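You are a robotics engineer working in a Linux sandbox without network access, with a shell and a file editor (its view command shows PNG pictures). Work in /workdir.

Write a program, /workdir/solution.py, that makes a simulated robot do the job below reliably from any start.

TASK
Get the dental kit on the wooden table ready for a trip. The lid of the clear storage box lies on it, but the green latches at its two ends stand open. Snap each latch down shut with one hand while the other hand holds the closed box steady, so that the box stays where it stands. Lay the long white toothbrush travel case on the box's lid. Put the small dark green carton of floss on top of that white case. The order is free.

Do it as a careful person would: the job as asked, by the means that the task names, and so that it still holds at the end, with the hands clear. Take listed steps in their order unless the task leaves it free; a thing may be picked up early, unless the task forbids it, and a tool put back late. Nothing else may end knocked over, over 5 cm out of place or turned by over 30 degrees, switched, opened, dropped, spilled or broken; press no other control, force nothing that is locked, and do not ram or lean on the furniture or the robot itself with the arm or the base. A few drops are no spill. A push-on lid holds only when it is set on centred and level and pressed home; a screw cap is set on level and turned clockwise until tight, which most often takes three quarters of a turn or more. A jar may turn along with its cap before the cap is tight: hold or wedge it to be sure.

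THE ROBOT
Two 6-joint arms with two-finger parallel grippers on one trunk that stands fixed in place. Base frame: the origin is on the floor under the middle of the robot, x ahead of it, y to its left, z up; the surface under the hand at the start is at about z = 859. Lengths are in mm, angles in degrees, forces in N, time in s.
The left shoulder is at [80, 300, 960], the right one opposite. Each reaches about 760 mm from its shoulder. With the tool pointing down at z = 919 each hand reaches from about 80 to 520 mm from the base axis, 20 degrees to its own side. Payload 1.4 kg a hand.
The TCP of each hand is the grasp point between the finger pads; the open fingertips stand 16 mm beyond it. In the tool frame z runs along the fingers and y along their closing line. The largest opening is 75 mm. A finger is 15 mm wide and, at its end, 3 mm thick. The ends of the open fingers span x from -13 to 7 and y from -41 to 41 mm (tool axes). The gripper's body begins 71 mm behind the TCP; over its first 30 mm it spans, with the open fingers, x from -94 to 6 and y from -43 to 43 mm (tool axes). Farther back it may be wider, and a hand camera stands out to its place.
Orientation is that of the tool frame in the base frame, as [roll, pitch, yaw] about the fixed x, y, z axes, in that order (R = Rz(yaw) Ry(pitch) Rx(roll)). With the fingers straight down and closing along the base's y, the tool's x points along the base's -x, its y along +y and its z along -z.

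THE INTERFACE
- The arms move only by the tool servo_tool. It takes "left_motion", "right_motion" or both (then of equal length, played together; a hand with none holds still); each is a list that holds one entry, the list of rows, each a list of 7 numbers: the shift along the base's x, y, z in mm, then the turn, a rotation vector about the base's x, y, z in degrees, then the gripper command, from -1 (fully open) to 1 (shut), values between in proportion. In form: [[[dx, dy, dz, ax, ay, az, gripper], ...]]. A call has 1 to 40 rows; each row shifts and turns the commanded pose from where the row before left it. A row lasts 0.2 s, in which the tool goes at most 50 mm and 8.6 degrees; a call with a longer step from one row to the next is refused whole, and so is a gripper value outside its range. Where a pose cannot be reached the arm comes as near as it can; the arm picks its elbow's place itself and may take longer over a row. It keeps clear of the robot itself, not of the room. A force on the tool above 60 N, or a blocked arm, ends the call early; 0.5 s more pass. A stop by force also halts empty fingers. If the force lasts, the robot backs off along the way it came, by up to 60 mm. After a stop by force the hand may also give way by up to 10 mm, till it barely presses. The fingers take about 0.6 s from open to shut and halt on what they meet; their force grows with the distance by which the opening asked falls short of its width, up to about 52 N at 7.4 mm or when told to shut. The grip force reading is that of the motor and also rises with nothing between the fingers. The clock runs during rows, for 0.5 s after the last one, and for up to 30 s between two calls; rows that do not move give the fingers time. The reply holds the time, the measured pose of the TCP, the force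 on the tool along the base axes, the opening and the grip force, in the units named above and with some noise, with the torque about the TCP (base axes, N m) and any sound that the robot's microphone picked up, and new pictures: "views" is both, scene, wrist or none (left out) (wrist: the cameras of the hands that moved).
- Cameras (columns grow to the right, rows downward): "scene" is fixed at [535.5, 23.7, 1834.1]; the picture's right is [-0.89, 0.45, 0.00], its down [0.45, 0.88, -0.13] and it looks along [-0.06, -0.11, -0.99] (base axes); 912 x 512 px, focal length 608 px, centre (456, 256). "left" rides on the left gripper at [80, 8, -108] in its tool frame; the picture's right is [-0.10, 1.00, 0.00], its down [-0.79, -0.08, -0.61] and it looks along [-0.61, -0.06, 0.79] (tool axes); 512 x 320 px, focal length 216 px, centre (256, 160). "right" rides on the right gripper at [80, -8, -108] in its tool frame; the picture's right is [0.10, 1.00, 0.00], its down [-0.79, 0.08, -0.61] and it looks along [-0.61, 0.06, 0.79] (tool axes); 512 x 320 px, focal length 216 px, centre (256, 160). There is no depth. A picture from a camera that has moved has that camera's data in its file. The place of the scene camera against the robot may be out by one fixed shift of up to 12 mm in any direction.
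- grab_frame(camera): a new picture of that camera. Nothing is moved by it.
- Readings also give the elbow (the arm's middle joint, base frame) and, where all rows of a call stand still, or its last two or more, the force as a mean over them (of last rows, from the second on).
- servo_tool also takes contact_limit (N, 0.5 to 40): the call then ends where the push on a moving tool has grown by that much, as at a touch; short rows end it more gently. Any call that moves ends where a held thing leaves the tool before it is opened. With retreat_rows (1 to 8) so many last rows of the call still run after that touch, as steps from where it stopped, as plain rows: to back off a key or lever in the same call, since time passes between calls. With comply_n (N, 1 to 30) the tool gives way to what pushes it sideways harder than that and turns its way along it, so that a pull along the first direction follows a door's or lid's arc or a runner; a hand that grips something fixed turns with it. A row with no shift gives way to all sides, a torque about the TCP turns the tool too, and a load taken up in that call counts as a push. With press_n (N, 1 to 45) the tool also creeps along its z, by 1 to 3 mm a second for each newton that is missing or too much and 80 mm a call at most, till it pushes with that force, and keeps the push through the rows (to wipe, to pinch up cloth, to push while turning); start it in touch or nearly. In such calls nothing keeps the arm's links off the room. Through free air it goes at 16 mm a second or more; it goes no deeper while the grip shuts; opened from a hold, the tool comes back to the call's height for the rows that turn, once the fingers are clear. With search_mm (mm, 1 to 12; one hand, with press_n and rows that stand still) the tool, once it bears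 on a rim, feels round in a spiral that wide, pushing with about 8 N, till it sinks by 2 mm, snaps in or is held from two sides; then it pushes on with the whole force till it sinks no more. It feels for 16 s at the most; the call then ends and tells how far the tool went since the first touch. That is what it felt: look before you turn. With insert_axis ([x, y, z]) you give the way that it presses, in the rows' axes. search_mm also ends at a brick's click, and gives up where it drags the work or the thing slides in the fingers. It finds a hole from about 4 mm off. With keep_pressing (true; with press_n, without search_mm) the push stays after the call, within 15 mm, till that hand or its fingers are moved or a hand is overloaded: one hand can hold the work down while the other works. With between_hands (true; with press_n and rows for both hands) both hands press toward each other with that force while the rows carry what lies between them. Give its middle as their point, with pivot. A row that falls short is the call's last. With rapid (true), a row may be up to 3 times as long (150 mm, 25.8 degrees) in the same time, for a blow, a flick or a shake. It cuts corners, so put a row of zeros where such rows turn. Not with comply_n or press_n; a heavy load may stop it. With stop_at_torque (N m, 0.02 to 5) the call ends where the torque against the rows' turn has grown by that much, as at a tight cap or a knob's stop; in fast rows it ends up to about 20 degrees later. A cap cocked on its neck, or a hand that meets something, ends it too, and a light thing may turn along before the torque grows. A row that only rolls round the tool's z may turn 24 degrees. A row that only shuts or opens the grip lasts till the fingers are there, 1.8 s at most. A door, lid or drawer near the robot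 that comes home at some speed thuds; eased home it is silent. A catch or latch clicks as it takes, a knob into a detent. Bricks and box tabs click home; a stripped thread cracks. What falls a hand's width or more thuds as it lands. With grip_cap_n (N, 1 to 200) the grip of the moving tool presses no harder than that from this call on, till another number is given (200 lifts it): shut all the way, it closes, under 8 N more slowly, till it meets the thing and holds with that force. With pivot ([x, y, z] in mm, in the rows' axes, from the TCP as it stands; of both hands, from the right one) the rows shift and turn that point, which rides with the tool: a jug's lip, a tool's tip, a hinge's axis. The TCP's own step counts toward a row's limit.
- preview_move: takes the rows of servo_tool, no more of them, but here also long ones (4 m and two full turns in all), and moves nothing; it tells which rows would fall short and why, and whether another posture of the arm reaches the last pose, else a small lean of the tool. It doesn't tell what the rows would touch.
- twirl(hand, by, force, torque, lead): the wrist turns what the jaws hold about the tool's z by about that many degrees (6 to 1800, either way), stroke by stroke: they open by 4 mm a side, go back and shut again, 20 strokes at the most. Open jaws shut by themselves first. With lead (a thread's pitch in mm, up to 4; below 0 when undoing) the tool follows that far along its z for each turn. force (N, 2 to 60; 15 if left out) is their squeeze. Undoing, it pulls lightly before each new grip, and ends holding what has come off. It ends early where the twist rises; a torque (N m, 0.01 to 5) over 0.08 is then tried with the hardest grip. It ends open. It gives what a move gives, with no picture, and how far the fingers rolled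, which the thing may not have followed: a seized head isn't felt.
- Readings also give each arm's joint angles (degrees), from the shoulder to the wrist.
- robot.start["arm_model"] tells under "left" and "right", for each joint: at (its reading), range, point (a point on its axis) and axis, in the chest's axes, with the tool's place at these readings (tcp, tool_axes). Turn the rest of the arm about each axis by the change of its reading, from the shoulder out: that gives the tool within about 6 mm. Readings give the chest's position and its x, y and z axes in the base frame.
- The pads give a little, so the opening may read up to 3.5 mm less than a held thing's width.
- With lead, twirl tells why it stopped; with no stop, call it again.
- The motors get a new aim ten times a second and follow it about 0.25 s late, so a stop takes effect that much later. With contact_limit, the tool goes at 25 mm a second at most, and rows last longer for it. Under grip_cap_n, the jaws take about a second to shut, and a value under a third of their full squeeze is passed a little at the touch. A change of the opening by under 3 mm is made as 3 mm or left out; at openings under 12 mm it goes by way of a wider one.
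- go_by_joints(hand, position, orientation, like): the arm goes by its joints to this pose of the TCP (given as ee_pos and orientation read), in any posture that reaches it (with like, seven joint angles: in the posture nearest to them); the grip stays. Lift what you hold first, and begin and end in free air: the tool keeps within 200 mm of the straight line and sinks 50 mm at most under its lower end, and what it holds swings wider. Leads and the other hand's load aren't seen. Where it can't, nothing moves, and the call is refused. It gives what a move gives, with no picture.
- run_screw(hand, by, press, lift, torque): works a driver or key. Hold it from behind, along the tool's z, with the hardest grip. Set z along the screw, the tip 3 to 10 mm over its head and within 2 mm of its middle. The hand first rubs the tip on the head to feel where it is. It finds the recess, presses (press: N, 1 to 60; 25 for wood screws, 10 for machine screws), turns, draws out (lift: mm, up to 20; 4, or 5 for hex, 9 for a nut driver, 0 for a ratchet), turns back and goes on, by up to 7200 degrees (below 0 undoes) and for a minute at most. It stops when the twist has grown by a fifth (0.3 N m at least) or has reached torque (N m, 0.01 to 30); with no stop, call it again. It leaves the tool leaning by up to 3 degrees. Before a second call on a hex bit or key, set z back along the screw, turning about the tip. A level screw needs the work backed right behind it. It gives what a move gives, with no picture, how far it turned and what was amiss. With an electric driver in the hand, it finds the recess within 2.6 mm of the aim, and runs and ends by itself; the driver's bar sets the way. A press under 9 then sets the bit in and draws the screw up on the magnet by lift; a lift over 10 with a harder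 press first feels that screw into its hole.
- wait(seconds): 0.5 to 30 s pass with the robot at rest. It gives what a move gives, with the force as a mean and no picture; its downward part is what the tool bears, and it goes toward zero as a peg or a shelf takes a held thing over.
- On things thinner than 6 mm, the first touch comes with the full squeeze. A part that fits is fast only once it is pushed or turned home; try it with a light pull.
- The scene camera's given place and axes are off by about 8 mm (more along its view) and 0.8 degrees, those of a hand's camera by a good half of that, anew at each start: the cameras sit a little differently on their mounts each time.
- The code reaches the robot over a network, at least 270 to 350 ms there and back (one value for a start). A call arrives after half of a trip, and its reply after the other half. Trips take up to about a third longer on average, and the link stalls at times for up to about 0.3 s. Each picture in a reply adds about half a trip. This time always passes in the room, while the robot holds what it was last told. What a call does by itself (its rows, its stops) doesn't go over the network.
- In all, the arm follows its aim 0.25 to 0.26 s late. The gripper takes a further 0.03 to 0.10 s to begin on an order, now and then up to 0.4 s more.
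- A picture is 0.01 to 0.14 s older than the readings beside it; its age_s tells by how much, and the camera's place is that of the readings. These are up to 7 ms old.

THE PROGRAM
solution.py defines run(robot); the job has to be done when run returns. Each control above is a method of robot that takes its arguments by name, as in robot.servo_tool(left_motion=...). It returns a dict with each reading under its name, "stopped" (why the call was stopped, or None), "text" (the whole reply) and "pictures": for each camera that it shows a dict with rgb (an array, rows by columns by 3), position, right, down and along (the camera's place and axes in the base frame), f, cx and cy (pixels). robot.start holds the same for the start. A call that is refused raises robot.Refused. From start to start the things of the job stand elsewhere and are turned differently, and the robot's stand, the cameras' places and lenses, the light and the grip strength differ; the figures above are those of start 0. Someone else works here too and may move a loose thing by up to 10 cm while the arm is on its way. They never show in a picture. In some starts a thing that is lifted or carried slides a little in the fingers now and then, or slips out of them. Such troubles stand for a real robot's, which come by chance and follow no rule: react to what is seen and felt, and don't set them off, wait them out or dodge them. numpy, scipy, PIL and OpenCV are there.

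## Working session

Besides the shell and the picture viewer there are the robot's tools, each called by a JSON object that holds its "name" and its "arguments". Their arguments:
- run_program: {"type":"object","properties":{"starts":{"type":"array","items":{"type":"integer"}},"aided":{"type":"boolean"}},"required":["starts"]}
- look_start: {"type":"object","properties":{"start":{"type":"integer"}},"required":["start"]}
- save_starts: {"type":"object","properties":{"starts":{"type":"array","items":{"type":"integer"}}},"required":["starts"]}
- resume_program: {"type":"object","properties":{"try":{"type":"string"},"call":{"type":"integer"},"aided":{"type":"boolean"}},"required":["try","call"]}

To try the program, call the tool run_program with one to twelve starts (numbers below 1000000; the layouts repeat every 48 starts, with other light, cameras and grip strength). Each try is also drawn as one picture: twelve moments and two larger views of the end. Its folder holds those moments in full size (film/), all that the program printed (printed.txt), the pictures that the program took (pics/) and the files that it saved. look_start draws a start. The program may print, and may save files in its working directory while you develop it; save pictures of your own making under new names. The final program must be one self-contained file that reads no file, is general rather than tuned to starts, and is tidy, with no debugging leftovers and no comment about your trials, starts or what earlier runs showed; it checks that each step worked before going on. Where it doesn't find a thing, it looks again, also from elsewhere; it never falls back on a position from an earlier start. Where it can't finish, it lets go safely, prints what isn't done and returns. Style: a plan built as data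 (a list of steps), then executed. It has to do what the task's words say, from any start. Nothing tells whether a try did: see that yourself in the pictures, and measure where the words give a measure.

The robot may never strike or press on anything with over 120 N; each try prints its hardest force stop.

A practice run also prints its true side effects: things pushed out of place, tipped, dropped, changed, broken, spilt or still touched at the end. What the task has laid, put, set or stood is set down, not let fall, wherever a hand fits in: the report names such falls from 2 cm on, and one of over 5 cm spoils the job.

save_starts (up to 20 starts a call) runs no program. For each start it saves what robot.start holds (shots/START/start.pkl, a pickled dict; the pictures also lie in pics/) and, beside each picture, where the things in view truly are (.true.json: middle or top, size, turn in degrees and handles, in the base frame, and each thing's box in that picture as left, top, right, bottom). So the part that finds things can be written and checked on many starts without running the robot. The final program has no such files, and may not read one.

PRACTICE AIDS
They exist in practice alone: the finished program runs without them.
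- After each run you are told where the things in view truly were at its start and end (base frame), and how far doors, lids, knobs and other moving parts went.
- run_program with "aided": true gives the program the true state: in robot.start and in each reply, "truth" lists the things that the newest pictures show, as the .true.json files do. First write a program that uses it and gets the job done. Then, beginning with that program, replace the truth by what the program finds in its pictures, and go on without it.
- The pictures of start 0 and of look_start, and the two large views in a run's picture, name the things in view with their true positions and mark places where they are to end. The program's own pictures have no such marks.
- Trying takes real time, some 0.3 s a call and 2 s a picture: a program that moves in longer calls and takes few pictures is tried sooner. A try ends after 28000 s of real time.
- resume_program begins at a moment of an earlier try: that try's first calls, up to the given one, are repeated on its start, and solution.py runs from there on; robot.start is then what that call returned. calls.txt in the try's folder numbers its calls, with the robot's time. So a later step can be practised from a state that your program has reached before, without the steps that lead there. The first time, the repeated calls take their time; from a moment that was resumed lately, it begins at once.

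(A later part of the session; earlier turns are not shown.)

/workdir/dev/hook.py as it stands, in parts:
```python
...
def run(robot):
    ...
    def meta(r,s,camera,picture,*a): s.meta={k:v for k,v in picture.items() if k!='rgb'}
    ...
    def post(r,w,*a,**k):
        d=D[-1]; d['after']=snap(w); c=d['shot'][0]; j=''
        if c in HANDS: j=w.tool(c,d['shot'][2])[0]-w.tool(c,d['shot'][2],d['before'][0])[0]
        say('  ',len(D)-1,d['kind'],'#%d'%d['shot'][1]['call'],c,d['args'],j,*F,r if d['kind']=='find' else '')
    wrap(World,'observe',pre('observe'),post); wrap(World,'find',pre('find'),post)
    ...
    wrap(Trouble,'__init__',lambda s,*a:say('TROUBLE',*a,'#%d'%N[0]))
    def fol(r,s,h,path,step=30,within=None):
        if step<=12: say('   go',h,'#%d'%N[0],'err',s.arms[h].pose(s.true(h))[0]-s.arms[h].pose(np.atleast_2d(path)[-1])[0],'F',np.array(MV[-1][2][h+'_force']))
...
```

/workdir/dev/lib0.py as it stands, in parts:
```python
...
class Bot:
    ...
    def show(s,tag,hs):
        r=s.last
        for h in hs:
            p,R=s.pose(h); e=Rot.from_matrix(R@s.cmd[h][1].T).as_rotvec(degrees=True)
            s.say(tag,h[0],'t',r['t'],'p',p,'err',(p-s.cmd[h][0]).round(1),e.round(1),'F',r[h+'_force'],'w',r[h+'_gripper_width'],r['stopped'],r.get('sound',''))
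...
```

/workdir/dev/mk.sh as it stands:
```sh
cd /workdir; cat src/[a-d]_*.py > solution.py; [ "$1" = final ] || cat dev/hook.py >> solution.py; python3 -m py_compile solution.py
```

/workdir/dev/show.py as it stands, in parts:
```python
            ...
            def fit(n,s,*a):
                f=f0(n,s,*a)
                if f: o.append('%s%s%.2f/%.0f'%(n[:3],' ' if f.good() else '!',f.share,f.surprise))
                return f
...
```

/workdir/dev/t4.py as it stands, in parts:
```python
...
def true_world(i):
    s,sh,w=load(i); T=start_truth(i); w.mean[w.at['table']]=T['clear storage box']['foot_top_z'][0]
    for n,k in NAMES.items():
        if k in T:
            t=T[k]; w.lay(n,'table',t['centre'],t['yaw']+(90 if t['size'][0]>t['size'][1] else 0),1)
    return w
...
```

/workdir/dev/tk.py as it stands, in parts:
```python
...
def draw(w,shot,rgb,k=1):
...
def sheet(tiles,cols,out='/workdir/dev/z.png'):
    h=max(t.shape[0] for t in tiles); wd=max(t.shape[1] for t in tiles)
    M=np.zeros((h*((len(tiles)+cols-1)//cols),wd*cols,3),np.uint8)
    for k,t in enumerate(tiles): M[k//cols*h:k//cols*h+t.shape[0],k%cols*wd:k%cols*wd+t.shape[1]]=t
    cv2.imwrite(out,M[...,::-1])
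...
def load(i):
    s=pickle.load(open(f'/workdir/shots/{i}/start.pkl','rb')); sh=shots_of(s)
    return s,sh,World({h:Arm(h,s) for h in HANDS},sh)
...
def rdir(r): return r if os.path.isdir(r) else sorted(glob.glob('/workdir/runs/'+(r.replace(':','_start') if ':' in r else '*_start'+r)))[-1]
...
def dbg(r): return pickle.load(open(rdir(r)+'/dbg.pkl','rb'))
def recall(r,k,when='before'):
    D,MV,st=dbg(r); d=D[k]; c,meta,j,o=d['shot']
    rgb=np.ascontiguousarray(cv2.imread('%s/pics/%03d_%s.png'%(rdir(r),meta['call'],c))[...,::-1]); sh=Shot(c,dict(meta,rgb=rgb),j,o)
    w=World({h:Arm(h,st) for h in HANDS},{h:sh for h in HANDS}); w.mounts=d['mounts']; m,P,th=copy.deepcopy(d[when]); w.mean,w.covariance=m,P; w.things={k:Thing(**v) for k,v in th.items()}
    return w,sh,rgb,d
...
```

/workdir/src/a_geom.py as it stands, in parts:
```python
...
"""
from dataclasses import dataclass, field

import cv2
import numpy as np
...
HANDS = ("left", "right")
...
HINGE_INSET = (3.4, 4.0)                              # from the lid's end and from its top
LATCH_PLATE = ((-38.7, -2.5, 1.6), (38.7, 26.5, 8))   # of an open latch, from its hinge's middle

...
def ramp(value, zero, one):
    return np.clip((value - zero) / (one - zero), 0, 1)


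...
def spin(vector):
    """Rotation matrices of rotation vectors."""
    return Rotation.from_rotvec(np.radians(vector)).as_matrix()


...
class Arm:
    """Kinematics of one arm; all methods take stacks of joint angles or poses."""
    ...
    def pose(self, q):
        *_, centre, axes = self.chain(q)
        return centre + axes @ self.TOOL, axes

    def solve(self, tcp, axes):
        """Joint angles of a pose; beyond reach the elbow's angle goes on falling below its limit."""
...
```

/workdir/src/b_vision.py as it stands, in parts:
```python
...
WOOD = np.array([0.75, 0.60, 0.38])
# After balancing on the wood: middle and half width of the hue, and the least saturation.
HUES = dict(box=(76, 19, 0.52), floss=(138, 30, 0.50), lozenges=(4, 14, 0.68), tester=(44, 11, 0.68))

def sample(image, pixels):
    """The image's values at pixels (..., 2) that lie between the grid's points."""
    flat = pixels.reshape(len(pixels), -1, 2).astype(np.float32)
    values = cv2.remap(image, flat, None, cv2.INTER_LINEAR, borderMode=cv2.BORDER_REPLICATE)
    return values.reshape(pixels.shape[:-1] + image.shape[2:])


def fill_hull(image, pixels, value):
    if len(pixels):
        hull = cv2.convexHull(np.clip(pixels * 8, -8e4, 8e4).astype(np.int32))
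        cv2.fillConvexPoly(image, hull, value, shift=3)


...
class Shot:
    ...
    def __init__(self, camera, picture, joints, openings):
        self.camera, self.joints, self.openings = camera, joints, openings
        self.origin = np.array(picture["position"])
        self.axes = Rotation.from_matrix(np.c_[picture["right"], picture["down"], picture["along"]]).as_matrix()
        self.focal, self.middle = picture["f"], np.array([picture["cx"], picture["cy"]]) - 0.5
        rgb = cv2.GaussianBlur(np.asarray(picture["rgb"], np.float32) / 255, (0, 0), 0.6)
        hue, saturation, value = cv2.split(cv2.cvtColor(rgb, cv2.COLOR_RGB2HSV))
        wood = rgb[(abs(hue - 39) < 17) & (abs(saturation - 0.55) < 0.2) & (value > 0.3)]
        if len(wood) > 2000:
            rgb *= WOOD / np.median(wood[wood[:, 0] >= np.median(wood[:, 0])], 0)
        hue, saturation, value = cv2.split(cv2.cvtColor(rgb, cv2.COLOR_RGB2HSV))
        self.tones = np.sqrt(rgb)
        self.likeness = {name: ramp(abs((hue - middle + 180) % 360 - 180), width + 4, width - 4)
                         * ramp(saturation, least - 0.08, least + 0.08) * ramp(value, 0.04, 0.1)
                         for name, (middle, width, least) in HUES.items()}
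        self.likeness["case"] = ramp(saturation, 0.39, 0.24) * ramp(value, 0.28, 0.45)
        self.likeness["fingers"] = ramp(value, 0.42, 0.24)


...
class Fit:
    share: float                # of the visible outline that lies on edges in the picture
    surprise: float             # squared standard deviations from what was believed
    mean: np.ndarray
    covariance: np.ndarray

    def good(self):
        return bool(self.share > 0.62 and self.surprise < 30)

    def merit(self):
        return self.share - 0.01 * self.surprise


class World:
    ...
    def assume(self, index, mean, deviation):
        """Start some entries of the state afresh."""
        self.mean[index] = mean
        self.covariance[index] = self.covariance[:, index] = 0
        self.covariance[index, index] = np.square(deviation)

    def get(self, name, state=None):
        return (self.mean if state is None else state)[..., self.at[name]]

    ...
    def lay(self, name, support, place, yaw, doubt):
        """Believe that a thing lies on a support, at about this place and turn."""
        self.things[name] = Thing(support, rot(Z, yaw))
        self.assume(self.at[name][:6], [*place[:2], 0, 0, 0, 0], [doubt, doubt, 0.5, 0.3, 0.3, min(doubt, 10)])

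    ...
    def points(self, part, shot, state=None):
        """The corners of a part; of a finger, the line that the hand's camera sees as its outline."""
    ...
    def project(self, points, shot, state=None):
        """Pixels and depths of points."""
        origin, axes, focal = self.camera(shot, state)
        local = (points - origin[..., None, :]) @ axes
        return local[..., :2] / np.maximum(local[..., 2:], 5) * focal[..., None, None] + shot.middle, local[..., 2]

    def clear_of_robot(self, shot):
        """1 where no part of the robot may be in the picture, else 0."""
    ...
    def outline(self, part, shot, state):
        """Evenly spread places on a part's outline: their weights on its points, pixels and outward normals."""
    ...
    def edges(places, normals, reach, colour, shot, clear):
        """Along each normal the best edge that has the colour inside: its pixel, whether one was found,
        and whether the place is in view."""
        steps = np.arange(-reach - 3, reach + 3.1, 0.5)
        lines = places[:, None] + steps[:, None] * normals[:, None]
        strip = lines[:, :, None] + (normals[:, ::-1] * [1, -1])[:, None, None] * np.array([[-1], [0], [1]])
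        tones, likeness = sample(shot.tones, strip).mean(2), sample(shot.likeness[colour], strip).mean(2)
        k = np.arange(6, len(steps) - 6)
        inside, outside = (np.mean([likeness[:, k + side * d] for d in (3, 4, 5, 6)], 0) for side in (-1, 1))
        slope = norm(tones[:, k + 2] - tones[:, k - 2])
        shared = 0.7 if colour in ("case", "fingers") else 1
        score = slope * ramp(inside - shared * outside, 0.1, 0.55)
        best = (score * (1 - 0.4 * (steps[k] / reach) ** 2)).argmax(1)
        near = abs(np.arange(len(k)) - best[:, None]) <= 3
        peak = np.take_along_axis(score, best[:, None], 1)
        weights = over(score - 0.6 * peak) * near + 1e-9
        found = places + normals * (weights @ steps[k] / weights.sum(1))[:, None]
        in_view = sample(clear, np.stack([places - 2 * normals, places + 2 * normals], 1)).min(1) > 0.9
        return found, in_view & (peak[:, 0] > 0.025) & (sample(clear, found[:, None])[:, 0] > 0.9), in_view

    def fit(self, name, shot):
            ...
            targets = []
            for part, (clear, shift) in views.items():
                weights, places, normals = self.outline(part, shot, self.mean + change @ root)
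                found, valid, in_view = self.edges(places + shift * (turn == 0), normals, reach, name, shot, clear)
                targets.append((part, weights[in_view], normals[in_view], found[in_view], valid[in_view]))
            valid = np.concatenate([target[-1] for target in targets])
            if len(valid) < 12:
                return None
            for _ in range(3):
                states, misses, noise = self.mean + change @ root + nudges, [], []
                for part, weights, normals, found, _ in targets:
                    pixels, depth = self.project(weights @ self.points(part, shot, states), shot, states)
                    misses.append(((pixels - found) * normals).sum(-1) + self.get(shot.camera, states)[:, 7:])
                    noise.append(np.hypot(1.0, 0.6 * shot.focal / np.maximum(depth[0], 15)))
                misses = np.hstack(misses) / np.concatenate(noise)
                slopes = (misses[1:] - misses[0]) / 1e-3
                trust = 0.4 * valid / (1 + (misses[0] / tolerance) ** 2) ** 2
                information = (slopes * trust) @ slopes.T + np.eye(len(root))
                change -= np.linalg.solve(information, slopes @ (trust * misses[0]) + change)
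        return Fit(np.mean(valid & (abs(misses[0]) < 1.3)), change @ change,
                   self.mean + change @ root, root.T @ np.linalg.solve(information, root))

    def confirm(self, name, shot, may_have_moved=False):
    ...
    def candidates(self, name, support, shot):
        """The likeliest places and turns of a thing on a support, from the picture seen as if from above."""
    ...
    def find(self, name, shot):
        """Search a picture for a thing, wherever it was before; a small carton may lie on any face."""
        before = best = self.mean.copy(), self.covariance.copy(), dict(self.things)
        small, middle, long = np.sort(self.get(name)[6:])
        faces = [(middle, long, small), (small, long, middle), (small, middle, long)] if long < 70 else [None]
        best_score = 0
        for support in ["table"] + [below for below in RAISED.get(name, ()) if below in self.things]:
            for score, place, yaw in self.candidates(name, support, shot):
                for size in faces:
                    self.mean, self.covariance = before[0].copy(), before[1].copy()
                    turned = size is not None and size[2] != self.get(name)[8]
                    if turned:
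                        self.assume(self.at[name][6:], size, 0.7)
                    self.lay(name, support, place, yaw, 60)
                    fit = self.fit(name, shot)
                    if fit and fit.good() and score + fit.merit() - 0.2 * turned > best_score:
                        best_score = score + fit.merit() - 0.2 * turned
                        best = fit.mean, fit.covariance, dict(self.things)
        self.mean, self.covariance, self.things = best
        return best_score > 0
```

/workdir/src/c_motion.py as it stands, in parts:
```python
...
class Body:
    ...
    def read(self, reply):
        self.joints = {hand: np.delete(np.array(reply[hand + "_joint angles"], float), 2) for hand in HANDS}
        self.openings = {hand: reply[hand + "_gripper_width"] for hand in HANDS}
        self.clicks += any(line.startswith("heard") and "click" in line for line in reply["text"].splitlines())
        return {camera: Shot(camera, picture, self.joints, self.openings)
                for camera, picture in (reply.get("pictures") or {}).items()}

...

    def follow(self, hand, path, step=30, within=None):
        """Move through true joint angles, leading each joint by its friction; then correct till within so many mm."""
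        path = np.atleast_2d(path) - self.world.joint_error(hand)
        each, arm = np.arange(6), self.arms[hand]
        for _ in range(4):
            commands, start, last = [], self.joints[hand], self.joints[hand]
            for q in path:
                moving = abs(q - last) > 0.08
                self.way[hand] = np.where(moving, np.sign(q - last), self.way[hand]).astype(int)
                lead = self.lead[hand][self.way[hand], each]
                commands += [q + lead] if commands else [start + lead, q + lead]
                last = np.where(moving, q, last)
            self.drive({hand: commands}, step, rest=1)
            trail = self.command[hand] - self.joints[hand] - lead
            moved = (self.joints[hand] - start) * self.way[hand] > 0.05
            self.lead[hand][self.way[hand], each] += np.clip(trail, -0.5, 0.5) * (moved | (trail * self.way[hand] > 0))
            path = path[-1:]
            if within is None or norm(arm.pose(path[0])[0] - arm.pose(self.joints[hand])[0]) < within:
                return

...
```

View /workdir/dev/z.png

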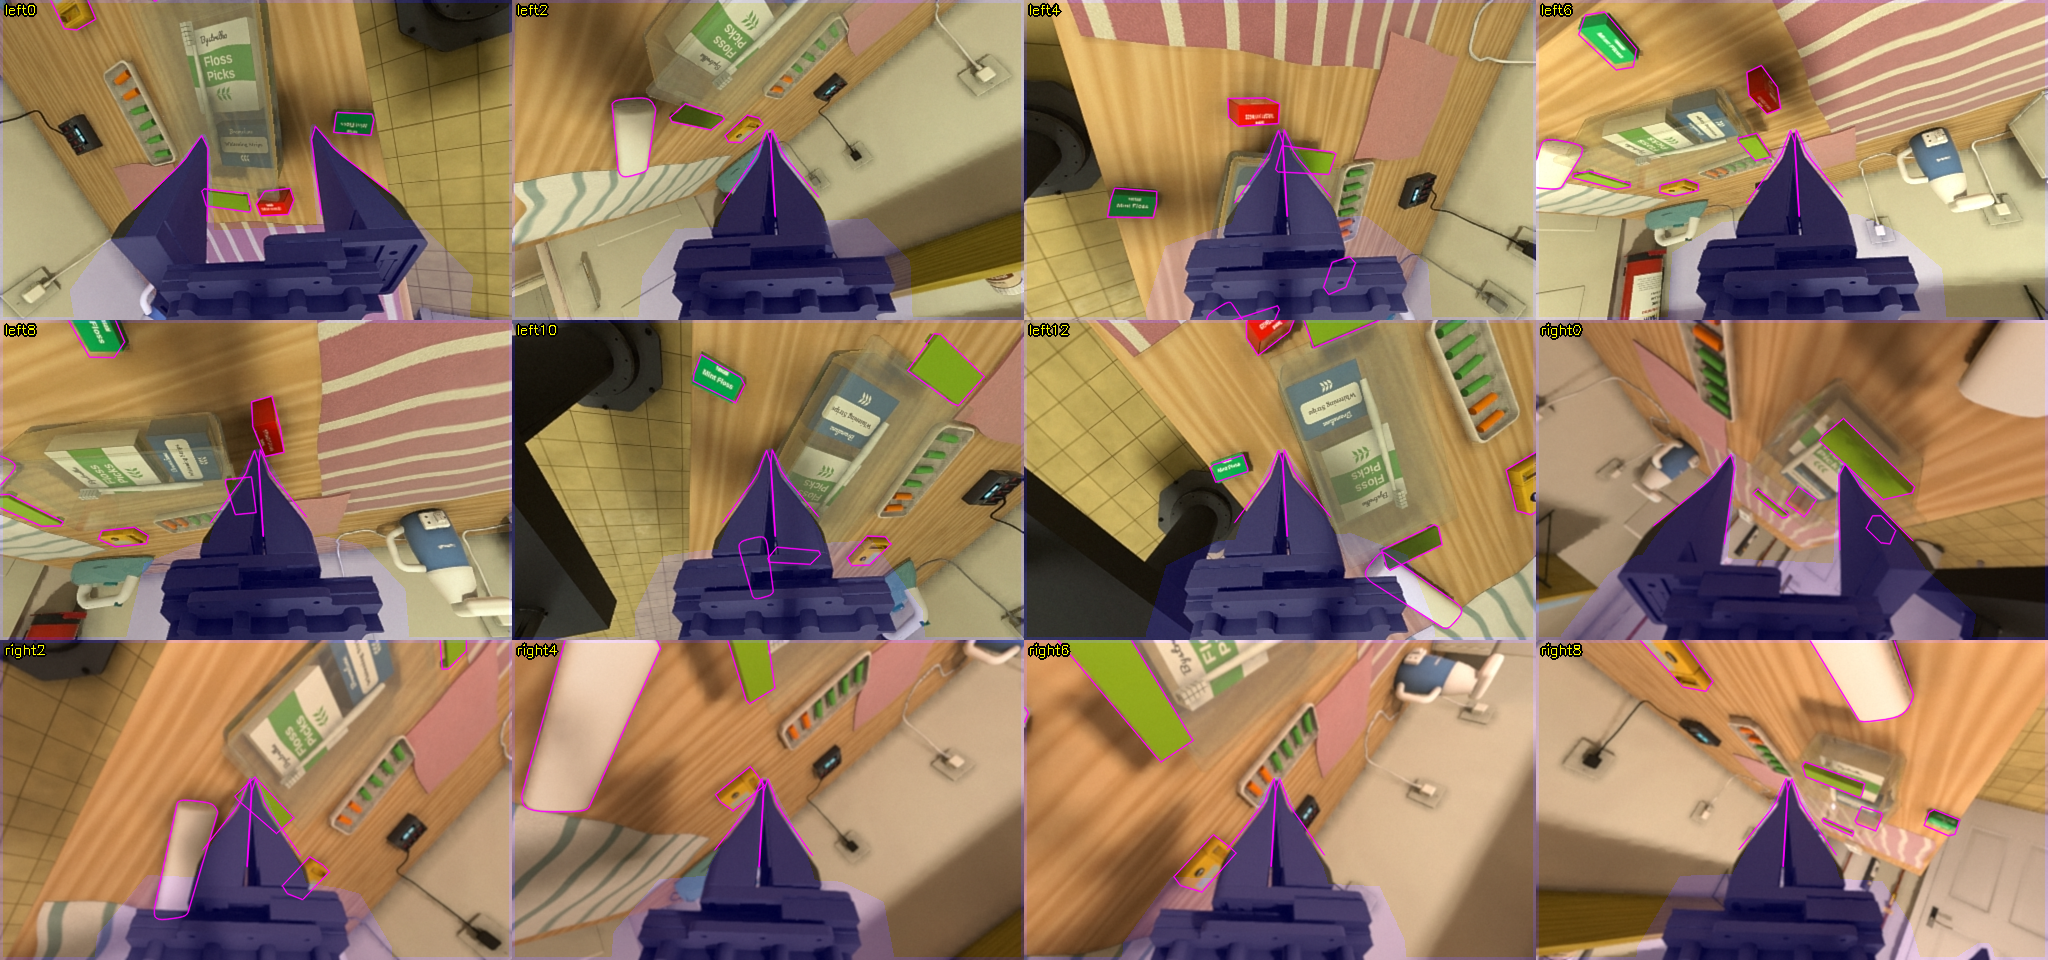

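```bash
cd /workdir; ls runs/008_start0/pics | grep png | tr '\n' ' '; ls -la runs/008_start0; sed -n '60,72p' runs/008_start0/calls.txt | cut -c1-150
```

```text
000_left.png 000_right.png 000_scene.png 006_scene.png 009_left.png 011_left.png 015_right.png 018_right.png 025_left.png 028_right.png 034_left.png 050_right.png 053_left.png 059_right.png 077_right.png 083_right.png 090_right.png 095_right.png 100_right.png 105_left.png 110_left.png 114_scene.png 116_left.png 120_left.png 122_left.png 127_scene.png 129_left.png 131_scene.png 133_scene.png 135_left.png 137_scene.png 139_scene.png total 8148
drwxr-xr-x  4 agent agent    4096 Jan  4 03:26 .
drwxr-xr-x 10 agent agent    4096 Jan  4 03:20 ..
-rw-r--r--  1 agent agent    2446 Jan  1  1970 calls.txt
-rw-r--r--  1 agent agent 6664040 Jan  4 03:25 dbg.pkl
drwxr-xr-x  2 agent agent    4096 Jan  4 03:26 film
-rw-r--r--  1 agent agent 1578719 Jan  1  1970 film.png
-rw-r--r--  1 agent agent    7003 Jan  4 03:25 log.txt
drwxr-xr-x  2 agent agent    4096 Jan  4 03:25 pics
-rw-r--r--  1 agent agent     268 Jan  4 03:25 printed.txt
-rw-r--r--  1 agent agent   65217 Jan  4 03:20 solution.py
60 147.6 s servo_tool
61 149.0 s servo_tool
62 150.4 s servo_tool
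63 152.0 s servo_tool
64 153.0 s servo_tool
65 155.5 s servo_tool
66 158.9 s servo_tool
67 160.6 s servo_tool
68 165.3 s servo_tool
69 166.3 s servo_tool
70 168.8 s servo_tool
71 170.4 s servo_tool
72 172.0 s servo_tool
```

```bash
cd /workdir; python3 - <<'E'
s=open('dev/tk.py').read()
s=s.replace("    rgb=np.ascontiguousarray(cv2.imread(","    mp=dict(zip([0]+[n for n,kw,_ in MV if kw.get('views')],sorted({int(os.path.basename(f).split('_')[0]) for f in glob.glob(rdir(r)+'/pics/*.png')})))\n    rgb=np.ascontiguousarray(cv2.imread(").replace("meta['call'],c","mp[meta['call']],c")
open('dev/tk.py','w').write(s)
E
rm dev/z.png; python3 dev/show.py 3 1.3 after 0/20,21,22,23,24,26,29,30,31
```

```text
(no output)
```

View /workdir/dev/z.png

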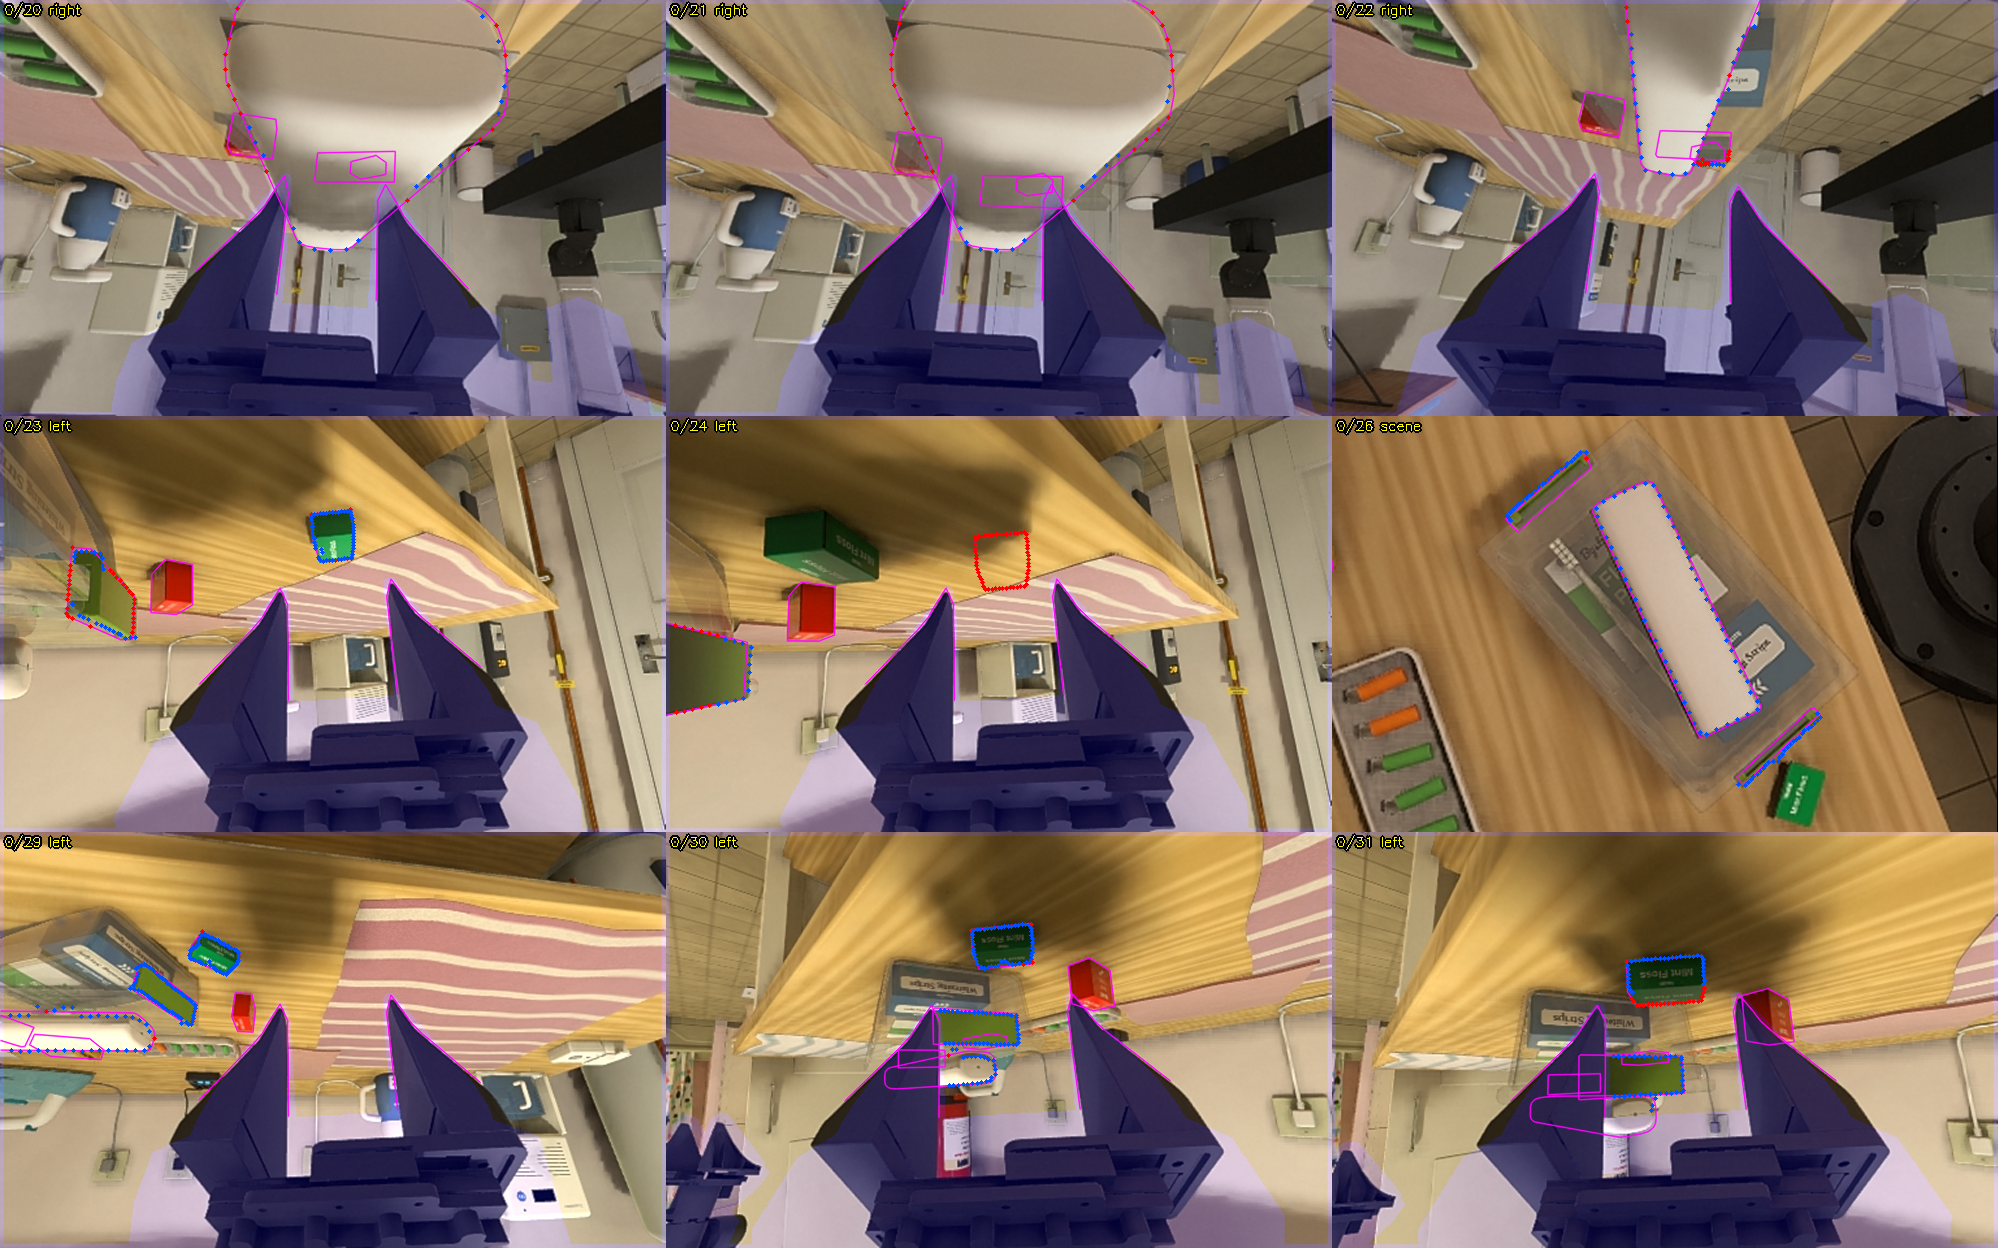

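```bash
cd /workdir/dev; python3 - <<'E'
from tk import *
np.set_printoptions(precision=2)
def pr(k,pts):
    w,sh,rgb,d=recall('0',k); H=cv2.cvtColor(sh.tones**2,cv2.COLOR_RGB2HSV)
    print(k,*[(n,H[int(y/1.3),int(x/1.3)]) for n,x,y in pts],sep='\n   ')
pr(31,[('top',1665-1332,1000-832),('top2',1640-1332,995-832),('front',1640-1332,982-832),('shadow',1720-1332,980-832),('latch',1650-1332,1060-832)])
pr(23,[('latch',120,610-416),('latch2',128,622-416),('wood',140,590-416)])
pr(24,[('latch',720-666,645-416),('l2',720-666,695-416),('top',850-666,570-416)])
pr(20,[('end',360,75),('side',245,100),('bg',210,80),('top',360,130),('shade',330,210)])
pr(26,[('latch',1332,1)][:0])
E
cat > t5.py <<'E'
from tk import *
tiles=[]
for r,k,p in(('0',12,'latch A'),('0',14,'latch A'),('0',17,'latch B'),('0',23,'latch A'),('0',13,'latch B'),('0',19,'latch B')):
    w,sh,rgb,d=recall(r,k,'after'); c=w.project(w.points(p,sh),sh)[0].mean(0); x=int(np.clip(c[0]-70,0,372)); y=int(np.clip(c[1]-55,0,210))
    tiles.append(draw(w,sh,rgb,4)[4*y:4*y+440,4*x:4*x+560])
sheet(tiles,3)
E
python3 t5.py
```

```text
31
   ('top', array([86.24,  0.25,  0.35], dtype=float32))
   ('top2', array([122.03,   0.39,   0.29], dtype=float32))
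   ('front', array([123.44,   0.67,   0.18], dtype=float32))
   ('shadow', array([35.11,  0.58,  0.33], dtype=float32))
   ('latch', array([71.91,  0.67,  0.28], dtype=float32))
23
   ('latch', array([54.03,  0.55,  0.53], dtype=float32))
   ('latch2', array([54.59,  0.53,  0.55], dtype=float32))
   ('wood', array([36.27,  0.53,  0.85], dtype=float32))
24
   ('latch', array([64.55,  0.48,  0.37], dtype=float32))
   ('l2', array([69.59,  0.46,  0.39], dtype=float32))
   ('top', array([89.33,  0.3 ,  0.36], dtype=float32))
20
   ('end', array([32.5 ,  0.31,  0.67], dtype=float32))
   ('side', array([32.75,  0.3 ,  0.57], dtype=float32))
   ('bg', array([37.46,  0.4 ,  0.69], dtype=float32))
   ('top', array([36.25,  0.19,  0.93], dtype=float32))
   ('shade', array([34.92,  0.27,  0.48], dtype=float32))
26
```

View /workdir/dev/z.png

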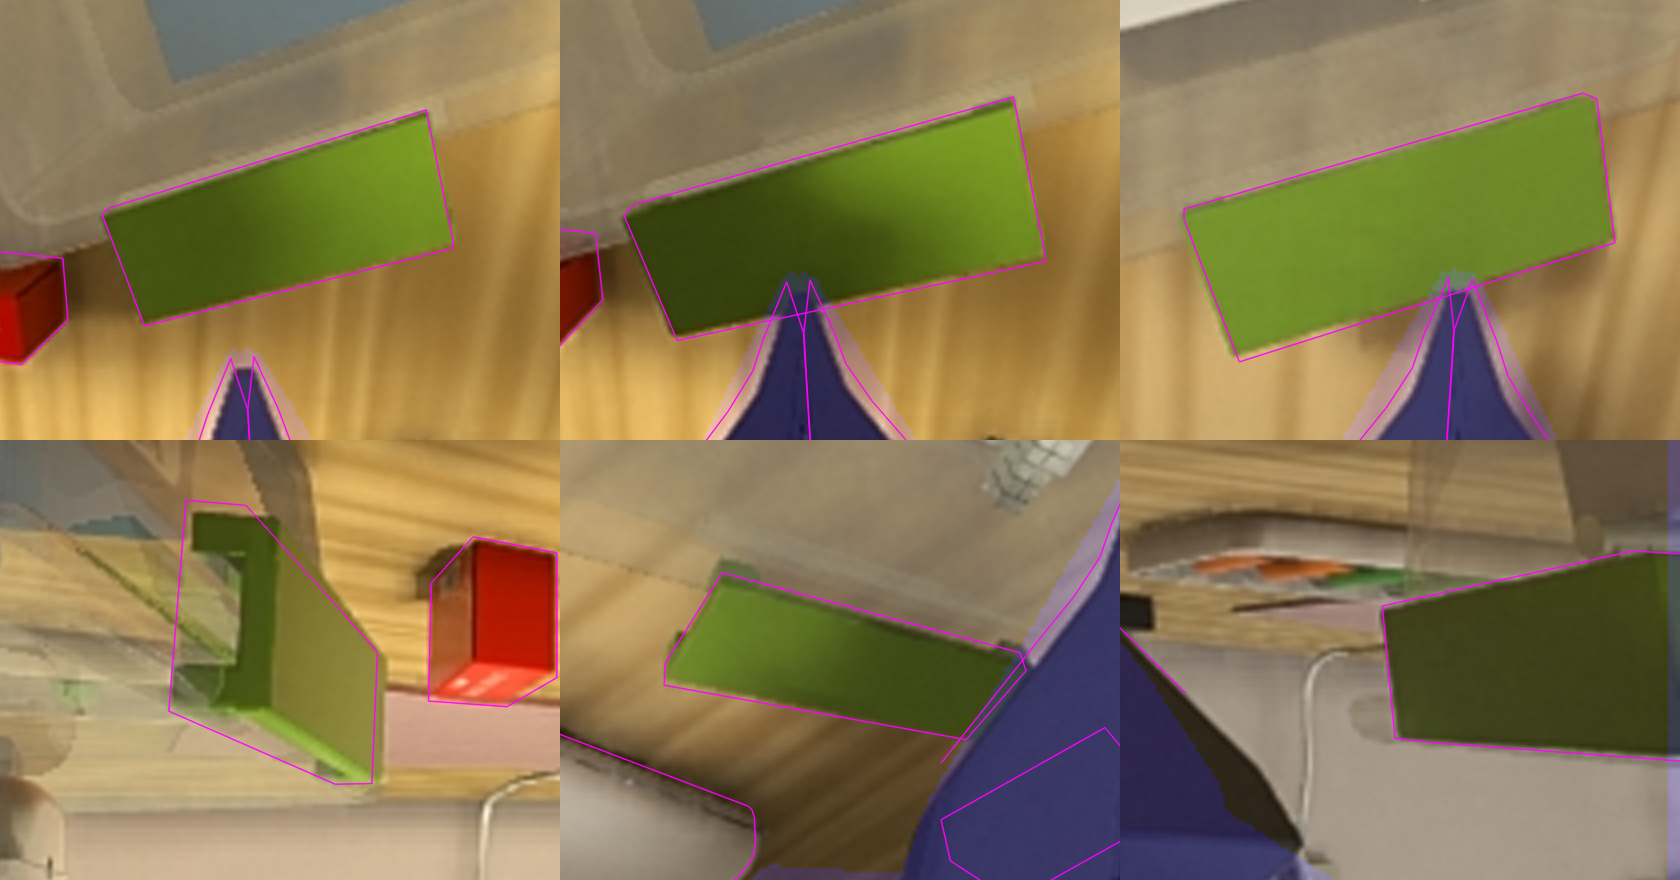

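```bash
cd /workdir/dev; cat > t6.py <<'E'
from tk import *
np.set_printoptions(precision=2)
D,MV,st=dbg(sys.argv[1]); h=sys.argv[2]; arm=Arm(h,st); J=lambda r:np.delete(np.array(r[h+'_joint angles']),2)
q=J(st); p,R=arm.pose(q); c=q
for n,kw,r in MV:
    rows=np.array(kw.get(h+'_motion',[[]])[0])
    for row in rows: p=p+row[:3]; R=spin(row[3:6])@R
    c1=arm.solve(p,R)
    if len(rows) and int(sys.argv[3])<=n<=int(sys.argv[4]): print(n,len(rows),'dc',c1-c,'dq',J(r)-q,'lead',c1-J(r))
    c,q=c1,J(r)
E
python3 t6.py 0 right 57 77 | tr -s ' '; python3 t6.py 0 left 81 86 | tr -s ' '
```

```text
57 4 dc [0. 0. 0. 0. 0. 0.] dq [0. 0. 0.1 0.1 0. 0. ] lead [-0.19 0.56 -0.26 0.33 -0.22 -0.18]
58 15 dc [ -5.74 -32.83 63.09 -54.37 15.25 -94.92] dq [ -5.7 -31.4 62.2 -53.8 15. -94.9] lead [-0.23 -0.87 0.62 -0.25 0.03 -0.2 ]
59 1 dc [0. 0. 0. 0. 0. 0.] dq [0. 0. 0. 0. 0. 0.] lead [-0.23 -0.87 0.62 -0.25 0.03 -0.2 ]
60 8 dc [-0.44 11.71 -4.21 -7.4 0.2 -0.54] dq [-0.4 9.9 -2.6 -7.8 0.1 -0.4] lead [-0.27 0.94 -0.99 0.15 0.12 -0.33]
61 3 dc [-0.04 -2. 2.08 0.67 0.1 -0.14] dq [-0.1 -0.2 0.8 0.4 -0.1 -0.1] lead [-0.2 -0.86 0.29 0.42 0.32 -0.37]
62 3 dc [ 0.06 0.01 -1.61 -0. 0.2 -0.04] dq [ 0.1 -0.1 -1.5 0.7 0.5 -0.2] lead [-0.24 -0.75 0.18 -0.28 0.01 -0.2 ]
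63 4 dc [-0.04 1.8 1.28 -0.27 -0.54 0.39] dq [-0.2 0.4 1.3 -0.7 -0.2 0. ] lead [-0.07 0.65 0.15 0.14 -0.32 0.19]
64 1 dc [0. 0. 0. 0. 0. 0.] dq [0. 0. 0. 0. 0. 0.] lead [-0.07 0.65 0.15 0.14 -0.32 0.19]
65 7 dc [-0.24 5.65 -2.47 -4.31 -0.96 -0.16] dq [ 0. 5.7 -1.9 -4.3 -0.7 0.2] lead [-0.32 0.6 -0.41 0.13 -0.58 -0.17]
66 4 dc [0. 0. 0. 0. 0. 0.] dq [-0.1 0.3 -0.5 -0.1 -0.2 0. ] lead [-0.22 0.3 0.09 0.23 -0.38 -0.17]
67 4 dc [ 1.47 -8.17 2.84 1.21 2.95 1.74] dq [ 1.4 -6.9 2.7 0.8 2.5 1.6] lead [-0.15 -0.97 0.22 0.65 0.07 -0.03]
68 16 dc [ 24.29 34.59 -77.82 66.94 -39.44 -63.9 ] dq [ 23.9 32.5 -76.2 66.9 -39.2 -63.8] lead [ 0.24 1.13 -1.39 0.69 -0.17 -0.13]
69 1 dc [0. 0. 0. 0. 0. 0.] dq [0. 0. 0. 0. 0. 0.] lead [ 0.24 1.13 -1.39 0.69 -0.17 -0.13]
70 7 dc [ 0.48 -7.35 17.23 -11.13 1.07 0.02] dq [ 0.5 -5.4 15.8 -10.2 0.2 0. ] lead [ 0.22 -0.82 0.04 -0.24 0.7 -0.12]
71 4 dc [-0.02 2.07 -1.14 -0.38 0.5 0. ] dq [ 0.1 1.1 -1.7 -0.2 0.6 0. ] lead [ 0.11 0.14 0.6 -0.42 0.6 -0.12]
72 4 dc [-0.54 -1.92 0.95 -0.18 0.03 -0. ] dq [-0.4 -0.3 1.2 -0.2 0.2 0. ] lead [-0.03 -1.48 0.35 -0.4 0.44 -0.12]
73 3 dc [ 0.42 -0.5 0.31 0.02 -0.77 0. ] dq [ 0.3 -0.8 0.2 0. -0.1 -0.2] lead [ 0.09 -1.18 0.46 -0.38 -0.24 0.08]
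74 1 dc [0. 0. 0. 0. 0. 0.] dq [-0.1 0.1 0. 0. 0. 0. ] lead [ 0.19 -1.28 0.46 -0.38 -0.24 0.08]
75 4 dc [-0.02 -1.41 6.39 -4.73 -0.07 0.1 ] dq [ 0.1 -1.9 6.3 -4.7 -0.1 0.1] lead [ 0.07 -0.78 0.55 -0.41 -0.2 0.09]
76 4 dc [0. 0. 0. 0. 0. 0.] dq [0. 0. 0. 0. 0. 0.] lead [ 0.07 -0.78 0.55 -0.41 -0.2 0.09]
77 5 dc [ -2.21 -0.39 -13.21 12.03 -0.44 -1.7 ] dq [ -2.3 -1.3 -13. 11.8 -0.4 -1.5] lead [ 0.16 0.13 0.34 -0.18 -0.24 -0.11]
81 13 dc [ 76.76 22.19 -1.18 -11. 41.34 72.26] dq [ 76.1 21.6 -0.9 -10.9 40.7 71.4] lead [ 0.44 -0.08 0.03 0.04 0.55 0.53]
82 1 dc [0. 0. 0. 0. 0. 0.] dq [0. 0. 0. 0. 0. 0.1] lead [ 0.44 -0.08 0.03 0.04 0.55 0.43]
83 7 dc [ -5.94 2.61 6.21 -13.32 -1.33 -8.32] dq [ -5.2 2.6 5. -12.2 -0.5 -7.2] lead [-0.3 -0.07 1.24 -1.08 -0.28 -0.69]
84 2 dc [ 0.01 -0.92 0.5 -0.5 -0.08 -0.16] dq [ 0. -0.1 0.9 -1. 0. -0.7] lead [-0.29 -0.89 0.84 -0.58 -0.36 -0.15]
85 2 dc [ 0. -0.02 -1.08 -0.12 -0.08 1.22] dq [-0.1 0. -0.3 -0.2 0. 1.1] lead [-0.19 -0.91 0.06 -0.51 -0.43 -0.03]
86 1 dc [0. 0. 0. 0. 0. 0.] dq [0. 0. 0. 0. 0. 0.] lead [-0.19 -0.91 0.06 -0.51 -0.43 -0.03]
```

```bash
cd /workdir; python3 - <<'E'
def sub(f,*pairs):
    s=open(f).read()
    for a,b in zip(pairs[::2],pairs[1::2]):
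        assert s.count(a)==1,(f,a,s.count(a)); s=s.replace(a,b)
    open(f,'w').write(s)
open('dev/ed.py','w').write('''import glob
def sub(f,*pairs):
    f=glob.glob('/workdir/src/'+f+'_*.py')[0] if len(f)==1 else f; s=open(f).read()
    for a,b in zip(pairs[::2],pairs[1::2]):
        if isinstance(a,tuple):
            assert s.count(a[0])==1,(f,a,s.count(a[0])); i=s.index(a[0]); j=s.index(a[1],i+1) if a[1] else len(s); s=s[:i]+b+s[j:]
        else:
            assert s.count(a)==1,(f,a,s.count(a)); s=s.replace(a,b)
    open(f,'w').write(s)
''')
import sys; sys.path.insert(0,'dev')
from ed import sub
sub('a','((-38.7, -2.5, 1.6), (38.7, 26.5, 8))   #','((-38.7, -2.5, 5), (38.7, 26.5, 8.5))   #')
sub('b',('# After balancing','\n\n\ndef sample'),'''# After balancing on the wood: the hue, the departures from it and the saturations at which likeness is 0 and 1.
COLOURS = dict(box=(76, (27, 15), (0.36, 0.58)), floss=(137, (42, 24), (0.28, 0.56)),
               lozenges=(4, (18, 10), (0.58, 0.76)), tester=(44, (15, 7), (0.6, 0.76)))''',
('        self.likeness = {','        self.likeness["fingers"]'),'''        self.likeness = {}
        for name, (middle, departures, saturations) in COLOURS.items():
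            like = (ramp(abs((hue - middle + 180) % 360 - 180), *departures) * ramp(saturation, *saturations)
                    * ramp(value, 0.04, 0.1))
            self.likeness[name] = cv2.morphologyEx(like, cv2.MORPH_CLOSE, np.ones((5, 5)))
        self.likeness["case"] = ramp(saturation, 0.42, 0.25) * ramp(value, 0.25, 0.42)
''',
'''    surprise: float ''','''    cover: float                # how much of the thing's colour there is inside it
    surprise: float ''',
'self.share > 0.62 and','self.share > 0.58 and self.cover > 0.3 and',
('        shared = 0.7','        best = (score'),'''        score = slope * (0.2 + 0.2 * ramp(inside, 0.1, 0.5) + 0.6 * ramp(inside - outside, 0.05, 0.5))
        score *= ramp(inside - outside, -0.3, -0.05)
''',
'(peak[:, 0] > 0.025)','(peak[:, 0] > 0.03)',
'''        return Fit(np.mean(valid & (abs(misses[0]) < 1.3)), change @ change,
                   self.mean + change @ root, root.T @ np.linalg.solve(information, root))
''','''        mean, colours = self.mean + change @ root, [0]
        for part, (clear, _) in views.items():
            inside = np.zeros_like(clear)
            fill_hull(inside, self.outline(part, shot, mean)[1], 1)
            colours.extend(shot.likeness[name][inside * clear > 0])
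        return Fit(np.mean(valid & (abs(misses[0]) < 1.3)), np.mean(colours), change @ change,
                   mean, root.T @ np.linalg.solve(information, root))
''',
('            for score, place, yaw in self.candidates','        self.mean, self.covariance, self.things = best'),'''            for (score, place, yaw), size, turn in product(self.candidates(name, support, shot), faces, turns):
                self.mean, self.covariance = before[0].copy(), before[1].copy()
                tipped = size[2] != self.get(name)[8]
                if tipped:
                    self.assume(self.at[name][6:], size, 0.7)
                self.lay(name, support, place, yaw + turn, 60)
                fit = self.fit(name, shot)
                if fit and fit.good() and min(fit.share, fit.cover + 0.2) > 0.68:
                    score += fit.merit() + 0.5 * fit.cover - 0.15 * (size[2] > small)
                    if score > best_score:
                        best_score, best = score, (fit.mean, fit.covariance, dict(self.things))
''',
('        faces = [(middle','        best_score = 0'),'''        faces, turns = [self.get(name)[6:]], [0]
        if name == "floss":
            faces = [(middle, long, small), (small, long, middle), (small, middle, long)]
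        if shot.camera in HANDS:
            turns = range(0, 180, 30) if long < 70 else (0, -10, 10)
''')
sub('a','from dataclasses import dataclass, field\n','from dataclasses import dataclass, field\nfrom itertools import product\n')
sub('c','def follow(self, hand, path, step=30, within=None):','def follow(self, hand, path, step=30, within=None, free=True):',
'''        """Move through true joint angles, leading each joint by its friction; then correct till within so many mm."""''',
'''        """Move through true joint angles, then correct till within so many mm. Each joint's command leads
        by as much as the joint has been trailing at the end of free moves."""''',
'for _ in range(4):\n            commands','for _ in range(3):\n            commands',
('            self.lead[hand][self.way[hand], each] +=','            path = path[-1:]'),'''            telling = free & (moved | (trail * self.way[hand] > 0))
            self.lead[hand][self.way[hand], each] += 0.5 * np.clip(trail, -0.8, 0.8) * telling
''')
for f in('dev/hook.py','dev/show.py'): sub(f,"'%s%s%.2f/%.0f'%(n[:3],' ' if f.good() else '!',f.share,f.surprise)","'%s%s%.0f/%.0f/%.0f'%(n[:2],' ' if f.good() else '!',f.share*100,f.cover*100,f.surprise)")
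sub('dev/hook.py','within=None):','within=None,free=True):',"j,*F,r if","j,*(F if d['kind']!='find' else sorted([f for f in F if '!' not in f])[-2:]),r if")
E
cd dev; python3 show.py 3 1.3 redo 0/20,21,23,25,26,27,29,31; cat > t7.py <<'E'
from t4 import *
from scipy import ndimage as ndi
W=[(true_world(i),load(i)[1]['scene']) for i in range(36)]
print(np.min([s.origin for w,s in W],0),np.max([s.origin for w,s in W],0))
for q in([-42,-3,96,67,90,0],[-25,-12,104,72,90,0],[-15,-15,106,74,90,0],[-15,-25,115,72,90,0],[-25,-25,115,72,90,0]):
    q=np.array(q,float); o=[]
    for w,s in W:
        s.joints={h:q for h in HANDS}; c=w.clear_of_robot(s); d=ndi.distance_transform_edt(np.pad(c[3:-3,3:-3],3,'edge')).astype(np.float32)
        o.append(min(sample(d,w.project(w.points(n,s),s)[0][:,None]).min() for n in('case','floss','box') if n in w.things)*1000/s.focal)
    print(q,w.arms['left'].pose(q)[0],np.sort(o)[:8].astype(int))
E
python3 t7.py
```

```text
0 20 ca!51/73/0 ca!52/77/1
0 21 ca!39/54/0 ca!44/59/1
0 23 bo 79/53/1 lo 89/66/1 fl 98/78/1 fl 96/77/0
0 25 fl!34/37/0 fl 93/45/7 fl 91/45/0 fl 89/45/10 fl!36/42/0 fl!25/38/0 fl!25/34/0 fl!32/35/1 fl!38/34/1 fl!39/34/1 fl!55/34/7 fl!57/33/0 fl!34/32/0 fl!13/21/0 fl!25/28/0 fl!20/29/0 fl!25/29/1 fl!39/30/0
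0 26 bo 84/77/1 bo 93/81/1 lo 91/91/0 te 96/70/0 fl!0/0/0 fl!0/0/0 ca 100/100/1 ca 66/99/2
0 27 bo 95/87/1
0 29 bo 93/85/1 bo 93/84/0 lo 89/71/1 fl 93/73/0 ca 72/94/1
0 31 fi 90/88/0 bo 100/87/1 lo 93/68/1 fl 84/56/1 fl 84/56/0
[ 117.8 -241.6 1726.7] [ 673.9  249.1 1834.1]
[-42.  -3.  96.  67.  90.   0.] [ 278.9  497.3 1029.8] [244 254 260 261 262 263 266 270]
[-25. -12. 104.  72.  90.   0.] [ 273.7  399.7 1026.4] [ 66 113 155 162 171 175 176 176]
[-15. -15. 106.  74.  90.   0.] [ 269.8  356.3 1027.1] [ 16  49  58  96 108 113 116 126]
[-15. -25. 115.  72.  90.   0.] [ 239.3  348.1 1017. ] [ 59  60  80 104 112 124 139 142]
[-25. -25. 115.  72.  90.   0.] [ 228.2  378.5 1017. ] [ 92 111 163 168 173 189 191 195]
```

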